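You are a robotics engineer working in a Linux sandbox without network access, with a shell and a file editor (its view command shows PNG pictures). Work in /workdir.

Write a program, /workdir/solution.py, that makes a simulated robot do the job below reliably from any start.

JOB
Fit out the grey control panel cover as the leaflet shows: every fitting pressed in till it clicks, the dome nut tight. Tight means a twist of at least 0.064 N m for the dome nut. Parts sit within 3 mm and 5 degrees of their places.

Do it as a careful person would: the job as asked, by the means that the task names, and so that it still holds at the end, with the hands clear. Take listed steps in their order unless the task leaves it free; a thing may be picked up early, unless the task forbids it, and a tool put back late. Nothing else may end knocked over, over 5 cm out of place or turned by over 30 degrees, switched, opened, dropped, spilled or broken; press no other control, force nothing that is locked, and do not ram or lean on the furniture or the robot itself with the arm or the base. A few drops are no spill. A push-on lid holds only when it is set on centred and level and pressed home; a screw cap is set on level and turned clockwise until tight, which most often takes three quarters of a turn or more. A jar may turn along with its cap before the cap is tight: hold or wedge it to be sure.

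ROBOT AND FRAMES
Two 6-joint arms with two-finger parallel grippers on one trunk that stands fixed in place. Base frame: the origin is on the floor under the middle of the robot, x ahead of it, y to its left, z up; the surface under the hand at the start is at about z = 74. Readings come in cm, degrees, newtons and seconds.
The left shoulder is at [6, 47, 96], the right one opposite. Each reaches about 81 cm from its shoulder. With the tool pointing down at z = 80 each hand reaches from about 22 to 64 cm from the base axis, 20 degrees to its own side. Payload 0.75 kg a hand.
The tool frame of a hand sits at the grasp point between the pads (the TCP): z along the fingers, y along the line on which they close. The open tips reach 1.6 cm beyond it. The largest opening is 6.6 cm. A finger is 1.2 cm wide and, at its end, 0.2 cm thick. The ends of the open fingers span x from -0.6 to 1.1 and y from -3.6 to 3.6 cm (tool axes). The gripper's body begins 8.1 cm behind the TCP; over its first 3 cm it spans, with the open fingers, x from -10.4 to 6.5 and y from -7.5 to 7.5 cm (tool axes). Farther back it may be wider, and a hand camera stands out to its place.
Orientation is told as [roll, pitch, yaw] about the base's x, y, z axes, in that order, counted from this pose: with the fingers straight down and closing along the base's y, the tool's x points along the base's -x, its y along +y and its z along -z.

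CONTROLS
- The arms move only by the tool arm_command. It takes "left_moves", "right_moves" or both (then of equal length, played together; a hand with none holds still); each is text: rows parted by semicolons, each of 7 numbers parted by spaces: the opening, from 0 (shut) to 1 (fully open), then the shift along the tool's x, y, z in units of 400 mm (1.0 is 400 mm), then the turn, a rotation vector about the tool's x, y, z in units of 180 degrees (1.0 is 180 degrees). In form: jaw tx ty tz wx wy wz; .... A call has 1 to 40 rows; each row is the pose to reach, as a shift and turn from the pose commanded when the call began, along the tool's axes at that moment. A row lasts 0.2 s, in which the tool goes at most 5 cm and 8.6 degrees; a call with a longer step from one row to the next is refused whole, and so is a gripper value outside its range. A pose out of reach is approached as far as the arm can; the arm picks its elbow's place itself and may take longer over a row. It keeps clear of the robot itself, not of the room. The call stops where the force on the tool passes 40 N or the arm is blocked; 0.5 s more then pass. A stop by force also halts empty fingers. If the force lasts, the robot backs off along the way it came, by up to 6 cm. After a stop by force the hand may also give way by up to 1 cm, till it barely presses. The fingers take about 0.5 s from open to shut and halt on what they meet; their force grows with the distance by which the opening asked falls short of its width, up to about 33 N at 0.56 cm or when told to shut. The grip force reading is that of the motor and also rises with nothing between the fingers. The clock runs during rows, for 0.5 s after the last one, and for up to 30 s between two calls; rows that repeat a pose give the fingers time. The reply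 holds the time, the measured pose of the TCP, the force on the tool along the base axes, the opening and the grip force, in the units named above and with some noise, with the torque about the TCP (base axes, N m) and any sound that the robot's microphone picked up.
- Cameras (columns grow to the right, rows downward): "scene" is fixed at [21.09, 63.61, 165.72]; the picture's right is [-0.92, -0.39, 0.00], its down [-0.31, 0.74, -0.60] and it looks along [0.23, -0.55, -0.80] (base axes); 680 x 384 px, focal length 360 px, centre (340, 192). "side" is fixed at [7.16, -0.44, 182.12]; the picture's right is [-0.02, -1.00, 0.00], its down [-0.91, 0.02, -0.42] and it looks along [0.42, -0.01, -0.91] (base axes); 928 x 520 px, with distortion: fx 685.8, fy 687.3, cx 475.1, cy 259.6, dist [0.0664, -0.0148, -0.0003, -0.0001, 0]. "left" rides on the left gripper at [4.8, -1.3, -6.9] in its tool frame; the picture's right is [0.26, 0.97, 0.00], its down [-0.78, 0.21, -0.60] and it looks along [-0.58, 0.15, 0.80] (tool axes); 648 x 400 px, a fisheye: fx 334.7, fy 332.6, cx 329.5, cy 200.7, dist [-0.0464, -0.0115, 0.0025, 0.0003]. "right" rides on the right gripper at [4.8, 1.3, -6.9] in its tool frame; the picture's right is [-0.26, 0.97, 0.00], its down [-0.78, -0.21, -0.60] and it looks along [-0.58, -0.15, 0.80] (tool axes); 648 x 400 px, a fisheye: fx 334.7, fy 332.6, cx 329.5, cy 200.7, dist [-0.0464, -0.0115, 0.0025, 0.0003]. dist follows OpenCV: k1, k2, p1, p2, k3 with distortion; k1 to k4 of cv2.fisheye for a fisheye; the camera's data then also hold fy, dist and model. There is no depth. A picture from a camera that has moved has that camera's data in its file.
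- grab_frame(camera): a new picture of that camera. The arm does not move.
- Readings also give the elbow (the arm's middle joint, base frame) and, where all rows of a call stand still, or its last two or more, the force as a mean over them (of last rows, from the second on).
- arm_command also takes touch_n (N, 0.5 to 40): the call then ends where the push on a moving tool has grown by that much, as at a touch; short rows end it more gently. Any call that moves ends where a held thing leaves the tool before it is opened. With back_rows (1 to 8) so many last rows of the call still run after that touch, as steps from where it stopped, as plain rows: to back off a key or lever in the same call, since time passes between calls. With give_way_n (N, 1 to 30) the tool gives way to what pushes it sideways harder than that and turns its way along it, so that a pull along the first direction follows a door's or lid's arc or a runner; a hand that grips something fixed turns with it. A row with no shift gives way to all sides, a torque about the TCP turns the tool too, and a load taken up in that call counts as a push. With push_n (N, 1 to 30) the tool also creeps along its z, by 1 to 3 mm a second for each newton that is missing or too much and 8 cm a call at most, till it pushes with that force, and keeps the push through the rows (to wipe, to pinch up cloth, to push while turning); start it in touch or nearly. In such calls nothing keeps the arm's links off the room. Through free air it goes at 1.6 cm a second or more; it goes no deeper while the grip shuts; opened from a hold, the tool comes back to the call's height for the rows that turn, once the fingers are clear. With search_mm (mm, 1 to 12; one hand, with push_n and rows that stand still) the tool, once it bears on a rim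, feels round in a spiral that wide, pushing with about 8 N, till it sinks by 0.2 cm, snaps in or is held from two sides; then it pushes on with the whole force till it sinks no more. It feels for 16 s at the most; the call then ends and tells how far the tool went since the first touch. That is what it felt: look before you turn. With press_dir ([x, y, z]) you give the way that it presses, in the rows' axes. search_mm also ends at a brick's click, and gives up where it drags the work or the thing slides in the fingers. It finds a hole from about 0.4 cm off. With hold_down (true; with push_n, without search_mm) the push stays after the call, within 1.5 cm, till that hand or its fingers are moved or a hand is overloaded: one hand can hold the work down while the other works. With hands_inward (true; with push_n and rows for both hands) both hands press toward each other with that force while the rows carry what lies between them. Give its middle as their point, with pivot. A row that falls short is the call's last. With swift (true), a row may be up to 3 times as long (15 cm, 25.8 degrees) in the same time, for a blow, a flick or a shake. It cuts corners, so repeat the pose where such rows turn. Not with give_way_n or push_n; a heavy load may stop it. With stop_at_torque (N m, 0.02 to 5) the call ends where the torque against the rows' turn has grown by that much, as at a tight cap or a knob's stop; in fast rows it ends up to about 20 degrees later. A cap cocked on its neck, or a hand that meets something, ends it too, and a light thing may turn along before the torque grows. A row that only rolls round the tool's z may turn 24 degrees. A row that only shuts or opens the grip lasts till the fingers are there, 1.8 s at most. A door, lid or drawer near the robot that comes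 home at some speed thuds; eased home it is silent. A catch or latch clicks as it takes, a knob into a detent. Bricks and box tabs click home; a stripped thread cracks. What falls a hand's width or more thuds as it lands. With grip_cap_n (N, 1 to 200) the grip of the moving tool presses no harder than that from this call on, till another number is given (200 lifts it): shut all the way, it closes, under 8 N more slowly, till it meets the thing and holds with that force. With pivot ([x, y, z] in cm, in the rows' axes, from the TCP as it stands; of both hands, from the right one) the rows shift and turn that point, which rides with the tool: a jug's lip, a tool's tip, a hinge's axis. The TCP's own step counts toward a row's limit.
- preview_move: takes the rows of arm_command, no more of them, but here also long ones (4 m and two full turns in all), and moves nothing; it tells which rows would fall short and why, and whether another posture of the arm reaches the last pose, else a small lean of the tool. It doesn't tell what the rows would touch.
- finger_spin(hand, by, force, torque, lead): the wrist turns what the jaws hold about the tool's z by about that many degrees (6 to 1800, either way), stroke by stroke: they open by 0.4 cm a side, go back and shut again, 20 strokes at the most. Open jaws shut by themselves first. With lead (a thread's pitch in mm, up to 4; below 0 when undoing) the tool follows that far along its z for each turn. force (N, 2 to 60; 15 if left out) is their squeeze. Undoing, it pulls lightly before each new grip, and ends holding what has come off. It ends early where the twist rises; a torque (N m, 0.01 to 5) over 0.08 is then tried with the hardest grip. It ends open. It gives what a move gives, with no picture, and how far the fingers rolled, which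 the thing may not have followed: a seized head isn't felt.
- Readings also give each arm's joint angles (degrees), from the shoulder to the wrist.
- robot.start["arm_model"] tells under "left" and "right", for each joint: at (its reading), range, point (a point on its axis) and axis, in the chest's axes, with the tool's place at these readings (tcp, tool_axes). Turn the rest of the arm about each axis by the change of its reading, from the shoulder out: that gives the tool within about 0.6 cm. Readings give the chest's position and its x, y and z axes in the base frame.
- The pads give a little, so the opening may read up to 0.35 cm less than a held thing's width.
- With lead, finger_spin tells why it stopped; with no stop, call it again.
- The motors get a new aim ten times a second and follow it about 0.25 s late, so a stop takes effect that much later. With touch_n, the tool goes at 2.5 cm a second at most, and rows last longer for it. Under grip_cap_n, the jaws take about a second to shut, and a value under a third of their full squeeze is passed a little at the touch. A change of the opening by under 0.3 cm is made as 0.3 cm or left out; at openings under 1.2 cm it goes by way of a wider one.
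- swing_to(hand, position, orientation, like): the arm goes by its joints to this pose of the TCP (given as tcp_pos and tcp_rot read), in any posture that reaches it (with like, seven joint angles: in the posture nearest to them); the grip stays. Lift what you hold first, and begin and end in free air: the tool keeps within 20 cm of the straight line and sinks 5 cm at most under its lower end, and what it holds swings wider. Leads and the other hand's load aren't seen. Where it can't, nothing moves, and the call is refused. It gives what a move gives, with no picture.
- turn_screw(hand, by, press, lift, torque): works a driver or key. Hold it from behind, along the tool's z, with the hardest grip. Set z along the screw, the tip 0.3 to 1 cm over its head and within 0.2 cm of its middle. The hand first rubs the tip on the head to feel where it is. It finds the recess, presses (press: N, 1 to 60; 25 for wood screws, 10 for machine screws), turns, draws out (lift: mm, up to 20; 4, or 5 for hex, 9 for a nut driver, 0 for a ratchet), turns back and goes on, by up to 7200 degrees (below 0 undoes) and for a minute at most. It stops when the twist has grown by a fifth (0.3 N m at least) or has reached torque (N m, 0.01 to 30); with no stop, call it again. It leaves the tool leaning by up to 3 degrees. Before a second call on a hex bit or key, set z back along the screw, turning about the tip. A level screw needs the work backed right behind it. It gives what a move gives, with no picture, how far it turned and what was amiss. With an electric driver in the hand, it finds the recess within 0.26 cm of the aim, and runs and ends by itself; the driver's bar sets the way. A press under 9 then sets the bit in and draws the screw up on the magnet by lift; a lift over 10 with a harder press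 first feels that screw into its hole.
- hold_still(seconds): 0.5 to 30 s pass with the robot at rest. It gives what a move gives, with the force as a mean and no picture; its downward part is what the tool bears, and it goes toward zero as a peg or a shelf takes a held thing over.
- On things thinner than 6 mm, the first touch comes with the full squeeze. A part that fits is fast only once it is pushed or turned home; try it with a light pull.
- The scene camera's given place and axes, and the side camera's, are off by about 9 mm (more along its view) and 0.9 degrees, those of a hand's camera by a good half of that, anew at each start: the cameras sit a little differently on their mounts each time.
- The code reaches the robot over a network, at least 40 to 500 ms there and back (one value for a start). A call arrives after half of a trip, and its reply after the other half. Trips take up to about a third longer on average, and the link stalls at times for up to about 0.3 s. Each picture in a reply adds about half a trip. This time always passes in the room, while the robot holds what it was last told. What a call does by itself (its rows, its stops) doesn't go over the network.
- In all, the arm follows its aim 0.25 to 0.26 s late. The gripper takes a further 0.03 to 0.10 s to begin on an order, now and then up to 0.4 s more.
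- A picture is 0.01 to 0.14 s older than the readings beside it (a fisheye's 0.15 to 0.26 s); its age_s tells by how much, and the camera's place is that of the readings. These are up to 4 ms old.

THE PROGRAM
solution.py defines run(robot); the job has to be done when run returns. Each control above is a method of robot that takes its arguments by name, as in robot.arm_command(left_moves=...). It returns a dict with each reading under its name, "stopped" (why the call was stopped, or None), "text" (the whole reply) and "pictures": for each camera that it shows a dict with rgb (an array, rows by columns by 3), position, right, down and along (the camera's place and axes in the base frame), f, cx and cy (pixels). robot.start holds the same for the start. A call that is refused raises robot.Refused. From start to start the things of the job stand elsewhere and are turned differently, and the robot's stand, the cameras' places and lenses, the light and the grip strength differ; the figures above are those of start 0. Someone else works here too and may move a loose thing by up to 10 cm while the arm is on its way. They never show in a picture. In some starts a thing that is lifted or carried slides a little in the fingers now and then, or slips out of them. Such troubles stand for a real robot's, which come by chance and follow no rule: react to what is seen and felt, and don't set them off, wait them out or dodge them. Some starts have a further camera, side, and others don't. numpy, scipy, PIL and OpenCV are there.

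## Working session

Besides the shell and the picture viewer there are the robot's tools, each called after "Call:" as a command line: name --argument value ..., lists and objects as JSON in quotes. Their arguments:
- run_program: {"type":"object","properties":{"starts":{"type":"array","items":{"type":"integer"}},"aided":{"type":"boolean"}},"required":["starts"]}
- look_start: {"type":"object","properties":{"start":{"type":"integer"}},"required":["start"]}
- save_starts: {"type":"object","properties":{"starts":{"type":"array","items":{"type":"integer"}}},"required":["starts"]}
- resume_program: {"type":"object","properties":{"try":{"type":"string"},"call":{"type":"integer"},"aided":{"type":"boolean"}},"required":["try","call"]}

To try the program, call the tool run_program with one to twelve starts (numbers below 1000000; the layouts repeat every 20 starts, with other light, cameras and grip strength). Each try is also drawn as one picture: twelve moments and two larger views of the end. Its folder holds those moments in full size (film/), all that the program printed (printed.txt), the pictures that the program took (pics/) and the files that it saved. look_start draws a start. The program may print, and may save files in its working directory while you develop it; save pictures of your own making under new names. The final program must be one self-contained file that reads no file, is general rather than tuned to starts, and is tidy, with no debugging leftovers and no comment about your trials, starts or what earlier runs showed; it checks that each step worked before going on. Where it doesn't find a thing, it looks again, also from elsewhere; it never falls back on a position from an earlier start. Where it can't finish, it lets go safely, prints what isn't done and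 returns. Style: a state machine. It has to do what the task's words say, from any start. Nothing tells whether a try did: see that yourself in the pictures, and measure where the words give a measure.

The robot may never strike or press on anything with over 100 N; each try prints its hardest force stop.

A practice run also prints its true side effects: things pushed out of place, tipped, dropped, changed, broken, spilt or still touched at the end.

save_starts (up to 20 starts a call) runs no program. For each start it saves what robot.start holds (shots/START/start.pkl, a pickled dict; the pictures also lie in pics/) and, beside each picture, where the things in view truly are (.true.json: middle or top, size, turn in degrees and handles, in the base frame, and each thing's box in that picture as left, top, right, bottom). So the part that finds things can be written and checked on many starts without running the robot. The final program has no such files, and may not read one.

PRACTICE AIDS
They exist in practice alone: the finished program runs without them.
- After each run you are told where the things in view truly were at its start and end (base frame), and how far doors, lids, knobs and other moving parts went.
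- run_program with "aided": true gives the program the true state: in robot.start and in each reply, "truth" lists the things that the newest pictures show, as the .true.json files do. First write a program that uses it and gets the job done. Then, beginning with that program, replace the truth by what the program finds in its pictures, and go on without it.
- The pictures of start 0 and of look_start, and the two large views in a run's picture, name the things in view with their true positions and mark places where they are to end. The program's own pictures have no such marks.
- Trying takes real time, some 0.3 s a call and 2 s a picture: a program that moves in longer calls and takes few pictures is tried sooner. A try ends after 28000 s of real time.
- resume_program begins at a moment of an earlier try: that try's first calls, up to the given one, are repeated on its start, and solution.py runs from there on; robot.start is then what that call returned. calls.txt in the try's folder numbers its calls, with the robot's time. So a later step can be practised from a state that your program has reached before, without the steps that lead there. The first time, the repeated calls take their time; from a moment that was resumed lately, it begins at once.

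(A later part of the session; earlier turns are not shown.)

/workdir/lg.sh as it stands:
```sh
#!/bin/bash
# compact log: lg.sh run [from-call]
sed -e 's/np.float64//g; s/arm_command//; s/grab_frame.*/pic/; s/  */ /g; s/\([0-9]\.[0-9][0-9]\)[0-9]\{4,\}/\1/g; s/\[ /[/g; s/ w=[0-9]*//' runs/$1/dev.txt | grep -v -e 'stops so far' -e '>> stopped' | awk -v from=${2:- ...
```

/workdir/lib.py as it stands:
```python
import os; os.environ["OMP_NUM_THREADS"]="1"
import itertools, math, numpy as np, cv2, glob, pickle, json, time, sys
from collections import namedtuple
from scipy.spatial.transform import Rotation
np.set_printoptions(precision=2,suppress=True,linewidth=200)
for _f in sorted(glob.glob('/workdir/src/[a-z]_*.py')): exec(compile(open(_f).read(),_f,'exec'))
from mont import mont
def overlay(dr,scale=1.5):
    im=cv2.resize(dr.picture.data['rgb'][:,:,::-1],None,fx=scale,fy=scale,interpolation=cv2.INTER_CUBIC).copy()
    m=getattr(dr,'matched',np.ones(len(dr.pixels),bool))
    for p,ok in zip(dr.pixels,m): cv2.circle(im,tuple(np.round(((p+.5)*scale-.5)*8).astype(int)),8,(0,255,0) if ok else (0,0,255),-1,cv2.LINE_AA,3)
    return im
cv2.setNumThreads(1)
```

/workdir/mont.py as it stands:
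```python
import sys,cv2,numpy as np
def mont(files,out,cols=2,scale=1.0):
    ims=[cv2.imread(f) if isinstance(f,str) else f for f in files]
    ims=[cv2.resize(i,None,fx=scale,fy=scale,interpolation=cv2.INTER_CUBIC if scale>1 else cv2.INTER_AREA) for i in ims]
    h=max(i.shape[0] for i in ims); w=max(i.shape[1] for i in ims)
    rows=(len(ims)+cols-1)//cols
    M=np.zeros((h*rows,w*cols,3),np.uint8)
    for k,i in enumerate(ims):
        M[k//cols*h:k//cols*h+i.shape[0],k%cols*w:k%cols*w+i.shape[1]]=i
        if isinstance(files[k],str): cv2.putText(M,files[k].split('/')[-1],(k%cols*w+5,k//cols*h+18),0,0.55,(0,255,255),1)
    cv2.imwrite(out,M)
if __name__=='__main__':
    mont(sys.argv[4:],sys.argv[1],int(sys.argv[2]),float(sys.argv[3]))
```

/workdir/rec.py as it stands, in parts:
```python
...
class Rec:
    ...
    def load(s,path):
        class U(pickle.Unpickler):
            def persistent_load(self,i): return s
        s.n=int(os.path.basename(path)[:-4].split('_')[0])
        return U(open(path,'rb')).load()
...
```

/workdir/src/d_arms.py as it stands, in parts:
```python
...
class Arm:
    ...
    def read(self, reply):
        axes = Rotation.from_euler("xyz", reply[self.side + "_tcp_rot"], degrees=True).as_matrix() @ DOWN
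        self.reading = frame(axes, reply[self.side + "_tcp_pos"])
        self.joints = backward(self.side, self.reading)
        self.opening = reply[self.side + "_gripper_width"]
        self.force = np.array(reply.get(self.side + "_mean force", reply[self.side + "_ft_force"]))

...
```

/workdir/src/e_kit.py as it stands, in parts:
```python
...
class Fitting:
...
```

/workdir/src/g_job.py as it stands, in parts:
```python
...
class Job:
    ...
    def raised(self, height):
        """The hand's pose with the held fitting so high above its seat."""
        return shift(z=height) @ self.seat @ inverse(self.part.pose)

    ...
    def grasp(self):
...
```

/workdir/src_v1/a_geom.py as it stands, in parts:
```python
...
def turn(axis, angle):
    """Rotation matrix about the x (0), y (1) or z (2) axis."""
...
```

```bash
cd /workdir; cat > t10.py <<'EOF'
# true bias per insertion
from lib import *
import re
from rec import Rec
NAMES={'rivet':'push rivet','grille':'vent grille','grommet':'rubber grommet','key':'push key','gland':'cable gland','collar':'stop collar','bezel':'display bezel'}
class U(pickle.Unpickler):
    def persistent_load(self,i): return None
def vec(s): return np.array([float(x) for x in s.split()])
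rows=[]
for run in sys.argv[1:]:
    h={n:rep for n,_,_,rep in pickle.load(open('runs/%s/hist.pkl'%run,'rb'))}
    txt=open('runs/%s/dev.txt'%run).read().split('\n')
    n=0; cur=None
    for l in txt:
        if l.startswith('#'): n=int(l.split()[0][1:])
        l=l.strip()
        if l.startswith('== carry'): cur=dict(n=n,pecks=[],held=None)
        if cur is None: continue
        if l.startswith('held') and cur['held'] is None: cur['held']=vec(re.findall(r'\[(.*?)\]',l)[0]); cur['hs']=float(l.split()[1])
        if l.startswith('vs survey') and 'vs' not in cur: cur['vs']=vec(re.findall(r'\[(.*?)\]',l)[0]); cur['aim']=n
        if l.startswith('peck'): cur['pecks'].append((n,vec(re.findall(r'\[(.*?)\]',l)[1])))
        if l.startswith('home'): cur['home']=vec(re.findall(r'\[(.*?)\]',l)[0])
        if l.startswith('RESULT') and cur['pecks']:
            job,_=U(open('runs/%s/st/%03d_insert.pkl'%(run,cur['aim']),'rb')).load()
            part=job.part; name=NAMES.get(part.kind,'lamp lens' if 'lamp' in part.kind else None)
            if name:
                # true cover shift from seated things
                nom=lambda p: np.array([53.3,5.0])+p.seat[:2,3]
                def shiftat(m):
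                    d=[]
                    for k in range(m-3,m+14):
                      for t in h.get(k,{}).get('truth',[]):
                        if t['centre'][2]<79.75 and t['centre'][2]>79 and k>=cur['aim']-3:
                            d.append(min((np.array(t['centre'][:2])-nom(p) for p in job.bench.parts),key=np.linalg.norm))
                    d=[x for x in d if np.linalg.norm(x)<.35]
                    return np.mean(d,0) if d else np.zeros(2)
                hole=nom(part)+shiftat(cur['aim'])
                b=[]
                for m,landed in cur['pecks']:
                    for t in h[m].get('truth',[]):
                        if t['name']==name and np.linalg.norm(np.array(t['centre'][:2])-hole)<1: b.append(np.array(t['centre'][:2])-hole-landed[:2]); tilt=t['tilt']
                if b:
                    H=job.raised(0); yaw=math.degrees(math.atan2(H[1,0],H[0,0])); R=turn(2,yaw)[:2,:2]
                    b=np.mean(b,0); home=cur.get('home',np.full(6,np.nan))
                    print('%s #%3d %s %-7.7s yaw%5.0f ln%3d n%2d bias(tool) %-14s -home %-14s held %-14s vs %-14s tilt %d hs %.2f'%(run[9:],cur['aim'],job.arm.side[0],part.kind,yaw,job.plan.grasp.lean,len(cur['pecks']),R.T@b,-R.T@home[:2],cur['held'][:2],R.T@cur['vs'][:2],tilt,cur['hs']))
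            cur=None
EOF
python t10.py 016_start0 016_start1 016_start3 016_start10 016_start17
```

```text
0 # 11 l rivet   yaw  150 ln-15 n 1 bias(tool) [-0.02  0.02]  -home [0.05 0.02]    held [-0.03 -0.  ]  vs [-0.02  0.01]  tilt 0 hs 0.66
0 # 26 l rivet   yaw  150 ln  0 n 1 bias(tool) [-0.11 -0.06]  -home [-0.05 -0.01]  held [ 0.05 -0.  ]  vs [-0.01  0.03]  tilt 1 hs 0.58
0 # 42 r rivet   yaw   21 ln 25 n 7 bias(tool) [ 0.26 -0.16]  -home [ 0.2  -0.17]  held [ 0.02 -0.01]  vs [0.04 0.02]    tilt 1 hs 0.81
0 # 68 r rivet   yaw -139 ln  0 n 1 bias(tool) [ 0.1  -0.06]  -home [0.09 0.04]    held [ 0.01 -0.  ]  vs [ 0.09 -0.06]  tilt 1 hs 0.60
0 # 85 r grille  yaw    0 ln 35 n 1 bias(tool) [-0.09 -0.14]  -home [-0.14 -0.11]  held [ 0.04 -0.01]  vs [-0.05  0.02]  tilt 0 hs 0.91
0 #101 r grommet yaw -139 ln-15 n 9 bias(tool) [0.23 0.05]    -home [0.33 0.1 ]    held [0.01 0.01]    vs [-0.02  0.02]  tilt 5 hs 0.68
0 #131 l grille  yaw -179 ln-15 n 3 bias(tool) [0.02 0.02]    -home [0.19 0.03]    held [ 0.11 -0.01]  vs [-0.02  0.04]  tilt 0 hs 0.81
0 #149 l grommet yaw  151 ln  0 n 1 bias(tool) [ 0.09 -0.08]  -home [ 0.02 -0.01]  held [0.08 0.  ]    vs [0.01 0.  ]    tilt 2 hs 0.62
0 #170 l green l yaw  -29 ln 25 n 1 bias(tool) [0.08 0.03]    -home [-0.04  0.03]  held [ 0.   -0.02]  vs [-0.01 -0.05]  tilt 1 hs 0.90
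0 #188 l yellow  yaw  140 ln-15 n 1 bias(tool) [-0.06  0.05]  -home [-0.04  0.02]  held [0.05 0.  ]    vs [0.   0.04]    tilt 0 hs 0.65
0 #217 l red lam yaw  141 ln-10 n 1 bias(tool) [0.14 0.06]    -home [0.1  0.02]    held [0.01 0.  ]    vs [-0.01  0.04]  tilt 0 hs 0.47
0 #239 l key     yaw -179 ln -5 n11 bias(tool) [ 0.06 -0.01]  -home [ 0.2  -0.16]  held [ 0.08 -0.01]  vs [-0.03  0.01]  tilt 0 hs 0.73
0 #282 l key     yaw   90 ln-15 n15 bias(tool) [ 0.21 -0.01]  -home [nan nan]      held [0.   0.04]    vs [-0.06 -0.02]  tilt 0 hs 0.80
0 #315 l gland   yaw -179 ln  0 n 1 bias(tool) [-0.04 -0.01]  -home [-0.01 -0.01]  held [-0.1  -0.01]  vs [-0.04  0.  ]  tilt 0 hs 0.52
0 #331 l bezel   yaw -179 ln-20 n 4 bias(tool) [-0.13  0.18]  -home [-0.02  0.13]  held [-0.09 -0.06]  vs [-0.18  0.02]  tilt 1 hs 0.69
0 #356 r collar  yaw -149 ln-15 n 2 bias(tool) [-0.09 -0.  ]  -home [-0.1  -0.02]  held [-0.   -0.01]  vs [ 0.04 -0.03]  tilt 1 hs 0.72
1 # 11 l rivet   yaw  150 ln-10 n 1 bias(tool) [0.07 0.08]    -home [0.11 0.06]    held [-0. -0.]      vs [-0.    0.01]  tilt 1 hs 0.58
1 # 25 l rivet   yaw  150 ln  0 n10 bias(tool) [0.33 0.02]    -home [0.34 0.15]    held [0.03 0.  ]    vs [ 0.04 -0.01]  tilt 45 hs 0.51
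1 # 65 r rivet   yaw   21 ln 25 n 2 bias(tool) [ 0.04 -0.11]  -home [-0.03 -0.06]  held [-0.04 -0.01]  vs [ 0.04 -0.  ]  tilt 4 hs 0.83
1 # 81 r rivet   yaw -139 ln  0 n 2 bias(tool) [0.2  0.09]    -home [0.15 0.07]    held [ 0.01 -0.  ]  vs [0.05 0.02]    tilt 1 hs 0.59
1 # 98 r grille  yaw    0 ln 30 n 2 bias(tool) [0.1  0.01]    -home [-0.04 -0.03]  held [ 0.09 -0.  ]  vs [0.02 0.02]    tilt 1 hs 0.80
1 #124 r grommet yaw -140 ln-15 n 2 bias(tool) [-0.03  0.12]  -home [-0.01  0.11]  held [-0.05 -0.  ]  vs [0.01 0.08]    tilt 2 hs 0.58
1 #146 l grille  yaw -179 ln-15 n 1 bias(tool) [0.1  0.02]    -home [0.13 0.03]    held [-0.24  0.01]  vs [0.01 0.01]    tilt 0 hs 0.68
1 #162 l grommet yaw  150 ln  0 n 1 bias(tool) [0.02 0.07]    -home [-0.04  0.  ]  held [0.02 0.  ]    vs [-0.01  0.03]  tilt 2 hs 0.61
1 #181 l green l yaw  -60 ln 25 n 4 bias(tool) [0.08 0.01]    -home [ 0.07 -0.03]  held [-0.02 -0.01]  vs [-0.06 -0.01]  tilt 0 hs 0.75
1 #201 l yellow  yaw  140 ln-15 n 2 bias(tool) [0.18 0.03]    -home [ 0.24 -0.02]  held [0.12 0.  ]    vs [0.05 0.04]    tilt 1 hs 0.69
1 #229 l red lam yaw  140 ln-10 n 5 bias(tool) [-0.06  0.05]  -home [-0.09  0.  ]  held [0. 0.]        vs [-0.08  0.03]  tilt 0 hs 0.62
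1 #249 l key     yaw -180 ln -5 n 1 bias(tool) [-0.    0.01]  -home [-0.01  0.02]  held [ 0.08 -0.  ]  vs [-0.01  0.02]  tilt 0 hs 0.69
1 #264 r key     yaw   90 ln 20 n 5 bias(tool) [-0.11  0.07]  -home [-0.21  0.03]  held [ 0.01 -0.01]  vs [-0.01 -0.01]  tilt 0 hs 0.77
1 #283 r collar  yaw -150 ln-15 n 1 bias(tool) [-0.05 -0.  ]  -home [-0.09  0.01]  held [0.1  0.04]    vs [-0.09 -0.05]  tilt 3 hs 0.71
1 #296 l gland   yaw -180 ln  0 n 1 bias(tool) [-0.    0.07]  -home [-0.01  0.06]  held [-0.11 -0.01]  vs [-0.   -0.01]  tilt 1 hs 0.48
1 #312 l bezel   yaw    0 ln 20 n 1 bias(tool) [-0.   -0.08]  -home [-0.11 -0.05]  held [-0.02  0.  ]  vs [0.02 0.04]    tilt 0 hs 0.65
3 # 10 l rivet   yaw  149 ln-15 n 1 bias(tool) [0.01 0.03]    -home [0.04 0.03]    held [-0.02 -0.  ]  vs [-0.   -0.01]  tilt 0 hs 0.64
3 # 24 l rivet   yaw  149 ln  0 n 1 bias(tool) [0.1 0. ]      -home [ 0.06 -0.01]  held [-0.02  0.  ]  vs [0.01 0.03]    tilt 1 hs 0.59
3 # 41 r rivet   yaw   20 ln 25 n 5 bias(tool) [ 0.13 -0.14]  -home [ 0.12 -0.18]  held [-0.01 -0.01]  vs [ 0.03 -0.  ]  tilt 1 hs 0.86
3 # 60 r rivet   yaw -130 ln  0 n15 bias(tool) [0.33 0.19]    -home [nan nan]      held [-0.05 -0.  ]  vs [0.15 0.06]    tilt 1 hs 0.61
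3 # 95 r grille  yaw   -1 ln 30 n 1 bias(tool) [-0.01  0.02]  -home [-0.14 -0.03]  held [-0.04 -0.01]  vs [0.01 0.13]    tilt 0 hs 0.82
3 #111 r grommet yaw -140 ln-15 n 3 bias(tool) [0.14 0.02]    -home [0.09 0.04]    held [-0.02  0.  ]  vs [-0.02 -0.04]  tilt 12 hs 0.60
3 #135 l grille  yaw   -0 ln 20 n 1 bias(tool) [ 0.07 -0.11]  -home [-0.11 -0.1 ]  held [0.01 0.  ]    vs [-0.02 -0.  ]  tilt 0 hs 0.81
3 #151 l grommet yaw  150 ln -5 n 6 bias(tool) [-0.05 -0.01]  -home [-0.08 -0.02]  held [-0.05  0.  ]  vs [ 0.03 -0.04]  tilt 1 hs 0.67
3 #178 l green l yaw  -30 ln 25 n 1 bias(tool) [-0.07 -0.1 ]  -home [-0.07 -0.05]  held [-0.03 -0.  ]  vs [-0.08 -0.01]  tilt 1 hs 0.93
3 #193 l yellow  yaw  139 ln-20 n 2 bias(tool) [-0.15  0.06]  -home [-0.02  0.06]  held [ 0.27 -0.  ]  vs [-0.07  0.01]  tilt 1 hs 0.51
3 #222 l red lam yaw  140 ln-15 n 1 bias(tool) [0.08 0.01]    -home [ 0.03 -0.02]  held [-0.04  0.  ]  vs [0.   0.01]    tilt 1 hs 0.54
3 #237 l key     yaw  180 ln -5 n 1 bias(tool) [ 0.09 -0.07]  -home [ 0.08 -0.05]  held [ 0.1  -0.02]  vs [-0.03  0.01]  tilt 1 hs 0.63
3 #252 r key     yaw   90 ln 20 n 2 bias(tool) [ 0.02 -0.02]  -home [-0.06  0.02]  held [0.03 0.01]    vs [ 0.   -0.01]  tilt 0 hs 0.84
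3 #267 r collar  yaw -160 ln-15 n 1 bias(tool) [-0.07 -0.06]  -home [0.   0.03]    held [-0.05 -0.01]  vs [-0.07 -0.04]  tilt 1 hs 0.74
3 #281 l gland   yaw  180 ln  0 n 2 bias(tool) [ 0.02 -0.02]  -home [-0.    0.01]  held [-0.04 -0.01]  vs [-0.02  0.04]  tilt 0 hs 0.51
3 #298 l bezel   yaw  180 ln-25 n 2 bias(tool) [0.09 0.14]    -home [0.28 0.12]    held [-0.07 -0.02]  vs [-0.03  0.05]  tilt 1 hs 0.63
10 # 10 l rivet   yaw  159 ln-15 n 1 bias(tool) [ 0.03 -0.06]  -home [0.12 0.05]    held [ 0.01 -0.  ]  vs [ 0.02 -0.05]  tilt 0 hs 0.57
10 # 24 l rivet   yaw  149 ln  0 n 1 bias(tool) [-0.06 -0.02]  -home [0.   0.01]    held [0.05 0.01]    vs [ 0.03 -0.01]  tilt 0 hs 0.59
10 # 40 r rivet   yaw   20 ln 25 n 9 bias(tool) [ 0.25 -0.13]  -home [ 0.12 -0.15]  held [ 0.03 -0.  ]  vs [0.03 0.01]    tilt 7 hs 0.75
10 # 66 r rivet   yaw -141 ln  0 n 1 bias(tool) [-0.04 -0.  ]  -home [0.01 0.  ]    held [ 0.04 -0.  ]  vs [ 0.02 -0.07]  tilt 1 hs 0.53
10 # 82 r grille  yaw   -1 ln 35 n 1 bias(tool) [ 0.04 -0.01]  -home [-0.11 -0.03]  held [ 0.07 -0.01]  vs [-0.09  0.01]  tilt 0 hs 0.81
10 # 99 r grommet yaw -141 ln-15 n 3 bias(tool) [0.06 0.08]    -home [0.2  0.04]    held [-0.08  0.  ]  vs [0.   0.05]    tilt 1 hs 0.77
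10 #121 l grille  yaw   -0 ln 20 n 1 bias(tool) [-0.    0.02]  -home [-0.08 -0.  ]  held [0.03 0.  ]    vs [-0.01  0.01]  tilt 0 hs 0.77
10 #137 l grommet yaw  150 ln -5 n 2 bias(tool) [0.02 0.21]    -home [-0.    0.13]  held [-0. -0.]      vs [-0.13  0.1 ]  tilt 0 hs 0.56
10 #157 l green l yaw  -31 ln 25 n 3 bias(tool) [ 0.03 -0.01]  -home [ 0.05 -0.01]  held [0.07 0.  ]    vs [-0.06  0.  ]  tilt 1 hs 0.77
10 #174 l yellow  yaw  139 ln-20 n 2 bias(tool) [-0.05  0.03]  -home [0.03 0.06]    held [0.02 0.01]    vs [-0.09  0.04]  tilt 1 hs 0.45
10 #213 l key     yaw  179 ln -5 n 2 bias(tool) [-0.13  0.03]  -home [-0.12 -0.06]  held [ 0.08 -0.02]  vs [-0.03 -0.02]  tilt 2 hs 0.70
10 #229 r key     yaw   90 ln 20 n 3 bias(tool) [-0.08  0.02]  -home [-0.2   0.06]  held [-0.04  0.02]  vs [0.01 0.03]    tilt 0 hs 0.79
10 #247 r collar  yaw -151 ln-10 n 7 bias(tool) [-0.12  0.03]  -home [-0.13  0.  ]  held [0.07 0.04]    vs [-0.1  -0.06]  tilt 1 hs 0.77
10 #268 l gland   yaw  179 ln  0 n 1 bias(tool) [-0.03  0.03]  -home [-0.03 -0.01]  held [0.04 0.01]    vs [-0.01 -0.01]  tilt 1 hs 0.51
10 #283 l bezel   yaw   -0 ln 25 n 2 bias(tool) [ 0.16 -0.07]  -home [ 0.07 -0.08]  held [0.04 0.03]    vs [0.02 0.03]    tilt 0 hs 0.56
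17 # 11 l rivet   yaw  -11 ln 15 n 3 bias(tool) [ 0.11 -0.04]  -home [ 0.09 -0.01]  held [0.03 0.01]    vs [0.02 0.02]    tilt 0 hs 0.92
17 # 29 l rivet   yaw  149 ln  0 n 1 bias(tool) [0.15 0.  ]    -home [ 0.13 -0.03]  held [0.03 0.  ]    vs [0.03 0.03]    tilt 0 hs 0.60
17 # 47 r rivet   yaw   20 ln 25 n 9 bias(tool) [ 0.16 -0.13]  -home [ 0.31 -0.1 ]  held [ 0.07 -0.  ]  vs [ 0.03 -0.01]  tilt 6 hs 0.91
17 # 72 r rivet   yaw -141 ln  0 n 1 bias(tool) [ 0.02 -0.09]  -home [ 0.02 -0.  ]  held [ 0.02 -0.  ]  vs [ 0.01 -0.11]  tilt 2 hs 0.60
17 # 89 r grille  yaw   -1 ln 30 n 1 bias(tool) [ 0.01 -0.04]  -home [-0.17  0.01]  held [-0.01 -0.  ]  vs [-0.07 -0.  ]  tilt 0 hs 0.89
17 #105 r grommet yaw -140 ln-15 n 2 bias(tool) [0.05 0.08]    -home [-0.03  0.07]  held [-0.02 -0.  ]  vs [0.06 0.03]    tilt 1 hs 0.69
17 #127 l grille  yaw  179 ln-15 n 1 bias(tool) [0.1  0.01]    -home [ 0.24 -0.05]  held [ 0.02 -0.01]  vs [-0.01  0.02]  tilt 0 hs 0.81
17 #143 l grommet yaw  149 ln -5 n 4 bias(tool) [-0.  0.]      -home [-0.07 -0.02]  held [0.02 0.  ]    vs [-0.    0.02]  tilt 1 hs 0.61
17 #165 l green l yaw  -30 ln 25 n 2 bias(tool) [-0.05 -0.03]  -home [-0.1   0.02]  held [-0.04 -0.01]  vs [-0.12 -0.01]  tilt 1 hs 0.85
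17 #182 l yellow  yaw  139 ln-15 n 2 bias(tool) [-0.06  0.07]  -home [-0.01  0.06]  held [0.19 0.  ]    vs [-0.03  0.02]  tilt 1 hs 0.72
17 #218 l key     yaw  179 ln -5 n 1 bias(tool) [-0.04 -0.03]  -home [-0.04 -0.12]  held [ 0.14 -0.02]  vs [-0.02 -0.03]  tilt 2 hs 0.59
17 #234 r key     yaw   90 ln 20 n 4 bias(tool) [-0.07  0.05]  -home [-0.11 -0.  ]  held [ 0.04 -0.  ]  vs [0.03 0.  ]    tilt 1 hs 0.84
17 #251 r collar  yaw -141 ln-10 n 1 bias(tool) [-0.01  0.08]  -home [0.01 0.03]    held [-0.03 -0.02]  vs [-0.08 -0.01]  tilt 0 hs 0.86
17 #264 l gland   yaw   89 ln  0 n 2 bias(tool) [-0.01  0.04]  -home [0.03 0.  ]    held [-0.06 -0.01]  vs [-0.08  0.03]  tilt 1 hs 0.51
17 #285 l bezel   yaw   -1 ln 25 n 1 bias(tool) [-0.06 -0.06]  -home [-0.14 -0.05]  held [-0.01 -0.01]  vs [-0.01  0.05]  tilt 1 hs 0.65
```

```bash
cd /workdir; python mont.py v/a.png 2 0.8 runs/016_start3/ov/060_cover.jpg runs/016_start0/ov/042_cover.jpg runs/016_start1/ov/025_held.jpg runs/016_start0/ov/282_cover.jpg
```

```text
(no output)
```

View /workdir/v/a.png

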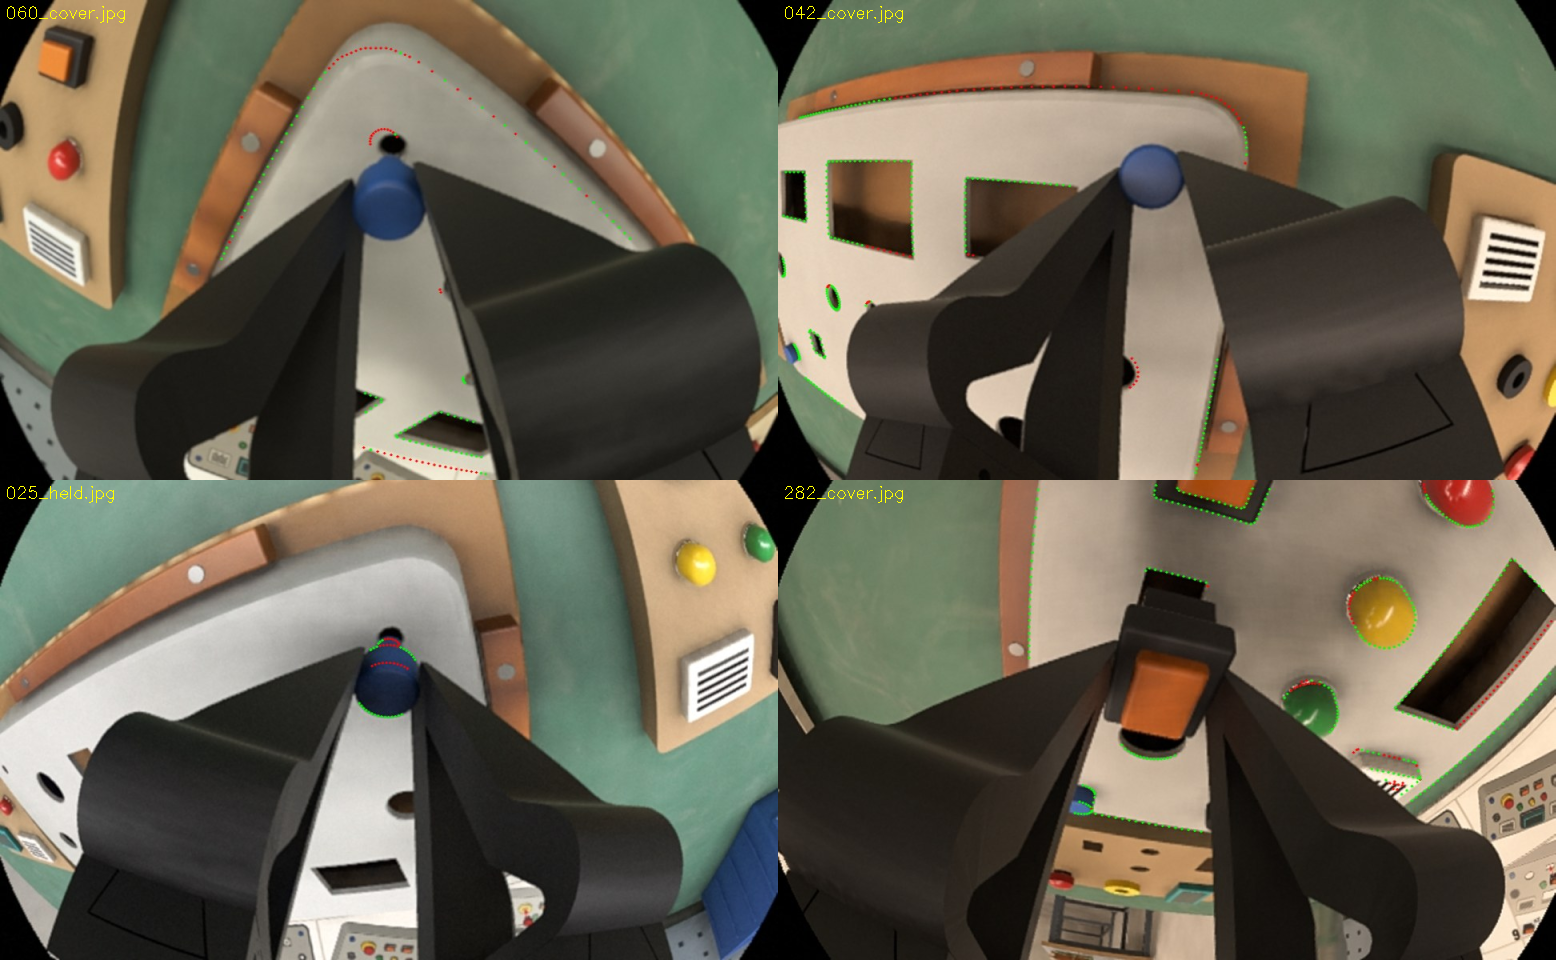

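```bash
cd /workdir; grep -l search_mm runs/*/dev.txt runs/*/calls.txt runs/*/printed.txt *.py 2>/dev/null | head -20; grep -h -A3 search_mm runs/*/dev.txt | cut -c1-260 | head -60
```

```text
runs/006_start0/dev.txt
#14 t=44.2 w=137 arm_command {'push_n': 20, 'search_mm': 4, 'press_dir': [0.001376706708492793, -0.006487985804163422, 0.9999780051175344]} l rows 2 p[45.9, 19.2, 82.39] F[3.35, -1.61, 10.74] w1.45 g33
      >> the left tool went since the first touch: [-0.02, 0.09, -0.06]
    rel [ 0.39 -0.36  1.26 -1.89 -2.87  0.21]
#15 t=44.2 w=139 grab_frame {'camera': 'left'}
```

```bash
cd /workdir; ./lg.sh 016_start1 20 28 | cut -c1-170; for s in 0 1 2 3 7 10 17; do echo -n "$s: "; grep -A0 "grip_cap_n': 200" runs/016_start$s/dev.txt | sed 's/.*arm_command.*} \(.\) .* g/\1/' | sort | uniq -c | tr '\n' ' '; echo; done; cat > t11.py <<'EOF'
# tilt at aim time
import sys,pickle,re
for run in sys.argv[1:]:
    h={n:rep for n,_,_,rep in pickle.load(open('runs/%s/hist.pkl'%run,'rb'))}
    n=0; out=[]
    for l in open('runs/%s/dev.txt'%run):
        if l.startswith('#'): n=int(l.split()[0][1:])
        if '== carry' in l: 
            c=[t for t in h[n+2].get('truth',[]) if t['centre'][2]>80.2 or 76.6<t['centre'][2]<78.5]
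            out+=['%s:%d'%(t['name'].split()[-1][:4],t['tilt']) for t in c]
    print(run,' '.join(out))
EOF
python t11.py 016_start{0,1,2,3,7,10,17}
```

```text
#20 t=43.5 l rows 27 p[34.46, 36.46, 80.15] F[1.46, -0.59, 4.54] w3.03 g0
#21 t=43.5 pic
 left 0.88 surprise 0.7
 part 0.74 off [0.01 0. -0.04 0.06 -0.07 0.09] miss [0.08 -0.08 0.11 -0.12 -0.21 0.06]
#22 t=45.5 l rows 4 p[34.28, 36.56, 77.95] F[-3.5, 1.8, 2.0] w3.03 g0
 down [-0.09 0.05 -0.09]
 == grasp
#23 t=46.8 {'grip_cap_n': 200} l rows 2 p[34.28, 36.58, 77.94] F[0.39, -0.23, 2.78] w1.43 g31
 opening 1.43 for 1.6
 slip [-0.11 -0.04 -0.1 0.12 0.04 -0.29]
 == carry
#24 t=52.2 l rows 23 p[45.48, 19.24, 83.42] F[1.0, -0.65, 4.2] w1.43 g31
 == aim
#25 t=52.2 pic
 cover 0.93 surprise 1.2
 held 0.51 slid [0.03 0. -0.03 0. -0.15 -0. ]
 vs survey [-0.03 0.03 0.01 0.16 -0.24 0.09] off [-0.12 -0.01 2.48 -0.09 0.37 0.12]
 == insert
#26 t=55.9 l rows 13 p[45.88, 19.32, 82.22] F[-2.6, 2.7, 14.5] w1.43 g31
 peck [0. 0.] landed [0.31 0.09 1.26 0.01 -0.49 -0.41] depth 0.04 Fz 14
 == insert
#27 t=59.2 l rows 13 p[45.73, 19.19, 82.12] F[-2.9, 2.5, 15.0] w1.43 g31
 peck [0. 0.] landed [0.16 -0.06 1.16 -0.38 -0.39 -0.23] depth 0.14 Fz 15
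 == insert
#28 t=62.5 l rows 13 p[45.71, 19.2, 82.12] F[-4.1, 3.0, 12.9] w1.43 g31
 peck [0. 0.] landed [0.15 -0.03 1.16 -0.06 -0.67 -0.3 ] depth 0.14 Fz 13
 == insert
0:      18 --       2 l32       7 l33       2 l34       1 r32       7 r33 
1:      14 --       2 l30       6 l31       1 l32       1 r30       5 r31 
2:      14 --       1 l32       8 l33       6 r33 
3:      17 --      10 l28       8 r28 
7:      18 --      11 l32       8 r32 
10:      13 --       7 l33       1 l34       1 r32       5 r33 
17:      13 --       8 l33       1 r32       5 r33 
016_start0 rive:1 rive:1 rive:3 rive:2 gril:1 grom:1 gril:1 grom:2 lens:1 lens:0 lens:1 key:1 key:0 glan:1 coll:1
016_start1 rive:0 rive:5 rive:1 rive:0 gril:0 grom:3 gril:1 grom:1 lens:1 lens:1 lens:0 key:1 key:1 coll:3 glan:1 beze:1
016_start2 rive:0 rive:0 rive:0 rive:1 gril:0 grom:1 gril:0 grom:1 lens:1 lens:1 lens:1 key:1 key:1 coll:2 glan:1 beze:1
016_start3 rive:1 rive:0 rive:1 rive:1 gril:1 grom:0 gril:1 grom:1 lens:0 lens:1 lens:0 key:1 key:1 coll:1 glan:1 beze:1
016_start7 rive:0 rive:2 rive:1 rive:0 gril:1 grom:0 gril:0 grom:3 lens:1 lens:3 lens:2 key:0 key:1 glan:1 beze:1 coll:1
016_start10 rive:1 rive:1 rive:0 rive:1 gril:1 grom:1 gril:1 grom:1 lens:1 lens:1 key:2 key:1 coll:2 glan:1 beze:1
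016_start17 rive:1 rive:0 rive:0 rive:2 gril:1 grom:1 gril:1 grom:1 lens:1 lens:0 key:1 key:1 coll:1 glan:1 beze:1
```

```bash
cd /workdir; python - <<'EOF'
import cv2,numpy as np,glob
def crop(f,x,y,w=80,h=60,s=6):
    im=cv2.imread(f)[y-h//2:y+h//2,x-w//2:x+w//2]
    return cv2.resize(im,None,fx=s,fy=s,interpolation=cv2.INTER_CUBIC)
import os
print(sorted(os.listdir('runs/016_start3/pics'))[20:50:2])
def pic(run,n):
    return sorted(glob.glob('runs/%s/pics/%03d_*.png'%(run,n)))[0]
for d in (0,1):
  try:
    a=[crop(pic('016_start3',60+d),327,125),crop(pic('016_start1',25+d),325,135),crop(pic('016_start0',282+d),330,90),
       crop(pic('016_start0',42+d),90,190),crop(pic('016_start1',25+d),300,330),crop(pic('016_start1',25+d),335,270)]
    cv2.imwrite('v/a.png',np.vstack([np.hstack(a[:3]),np.hstack(a[3:])])); print(d); break
  except Exception as e: print(e)
EOF
```

```text
['031_left.json', '041_left.json', '047_right.json', '054_right.json', '069_right.json', '073_right.json', '078_right.json', '087_right.json', '096_right.json', '104_right.json', '105_side.json', '110_right.json', '114_right.json', '121_right.json', '130_right.json']
list index out of range
list index out of range
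```

View /workdir/v/a.png

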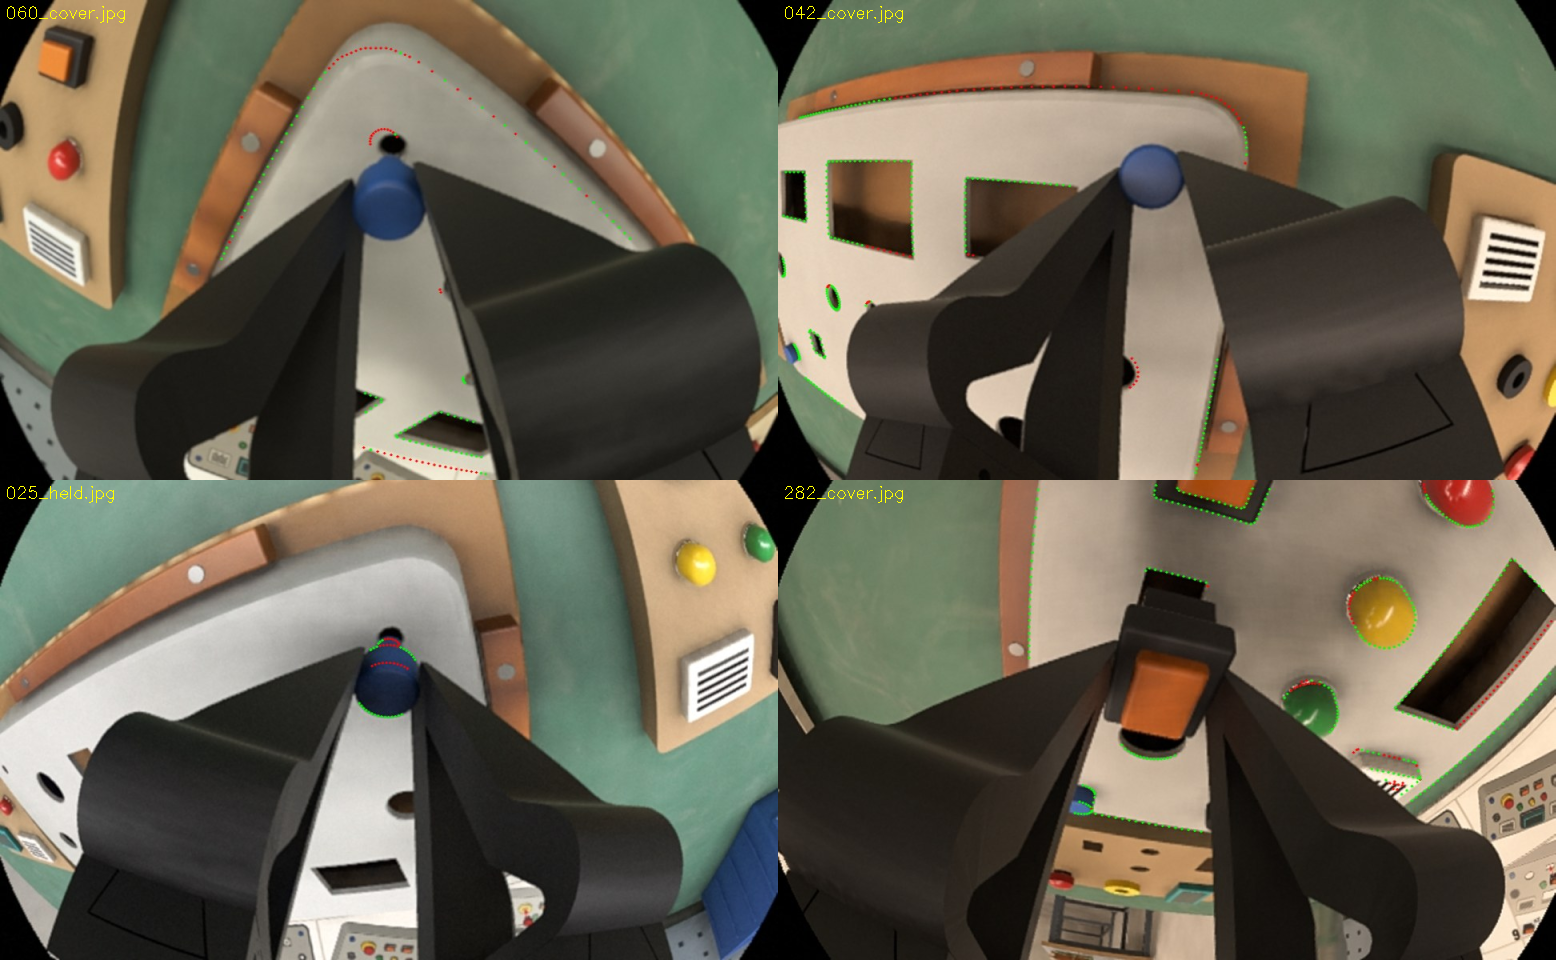

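```bash
cd /workdir; ls runs/016_start3/pics | head -20 | tr '\n' ' '; cat runs/016_start3/pics/031_left.json | head -c 600; cat > rp.py <<'EOF'
# replay helpers
from lib import *
import functools
class U(pickle.Unpickler):
    def persistent_load(self,i): return None
@functools.lru_cache(None)
def hist(run): return {n:(name,kw,rep) for n,name,kw,rep in pickle.load(open('runs/%s/hist.pkl'%run,'rb'))}
@functools.lru_cache(None)
def picmap(run):
    files=[f for f in sorted(glob.glob('runs/%s/pics/*.png'%run),key=lambda f:int(os.path.basename(f).split('_')[0])) if not os.path.basename(f).startswith('000')]
    calls=[n for n,(name,kw,rep) in hist(run).items() if name=='grab_frame']
    assert len(files)==len(calls),(len(files),len(calls))
    return dict(zip(calls,files))
def picdata(run,n):
    f=picmap(run)[n]; d=json.load(open(f[:-4]+'.json')); d['rgb']=cv2.imread(f)[:,:,::-1].copy(); return d
class Fake:
    def __init__(s,run,n): s.run,s.n=run,n
    def grab_frame(s,camera): return {'pictures':{camera:picdata(s.run,s.n)}}
def states(run,name): return sorted((int(os.path.basename(f).split('_')[0]),f) for f in glob.glob('runs/%s/st/*_%s.pkl'%(run,name)))
def load(f):
    job=U(open(f,'rb')).load()[0]
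    for p in job.bench.parts:
        fresh=Fitting(p.step,p.kind,'left',(0,0),p.seat[:2,3]); p.looks,p.whole,p.size=fresh.looks,fresh.whole,fresh.size
    return job
def crop(im,x,y,w=80,h=60,s=6):
    x=int(np.clip(x,w//2,im.shape[1]-w//2)); y=int(np.clip(y,h//2,im.shape[0]-h//2))
    return cv2.resize(im[y-h//2:y+h//2,x-w//2:x+w//2],None,fx=s,fy=s,interpolation=cv2.INTER_CUBIC)
def grid(ims,cols,out='v/a.png'):
    ims=list(ims)+[np.zeros_like(ims[0])]*(-len(ims)%cols)
    cv2.imwrite(out,np.vstack([np.hstack(ims[i:i+cols]) for i in range(0,len(ims),cols)]))
EOF
python - <<'EOF'
from rp import *
P=lambda r,n: picdata('016_start%d'%r,n)['rgb'][:,:,::-1]
grid([crop(P(3,60),327,130),crop(P(1,25),325,140),crop(P(0,282),330,90),crop(P(0,42),90,190),crop(P(1,25),300,330),crop(P(1,25),335,270)],3)
EOF
```

```text
000_left.json 000_left.png 000_right.json 000_right.png 000_scene.json 000_scene.png 000_side.json 000_side.png 004_left.json 004_left.png 005_right.json 005_right.png 008_left.json 008_left.png 013_left.json 013_left.png 023_left.json 023_left.png 026_left.json 026_left.png {"position": [41.27, 21.37, 90.42], "right": [0.3187, 0.9477, 0.0193], "down": [0.7701, -0.2707, 0.5776], "along": [0.5526, -0.1692, -0.8161], "f": 334.7, "cx": 329.5, "cy": 200.7, "fy": 332.6, "dist": [-0.0464, -0.0115, 0.0025, 0.0003], "model": "fisheye", "age_s": 0.196}
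```

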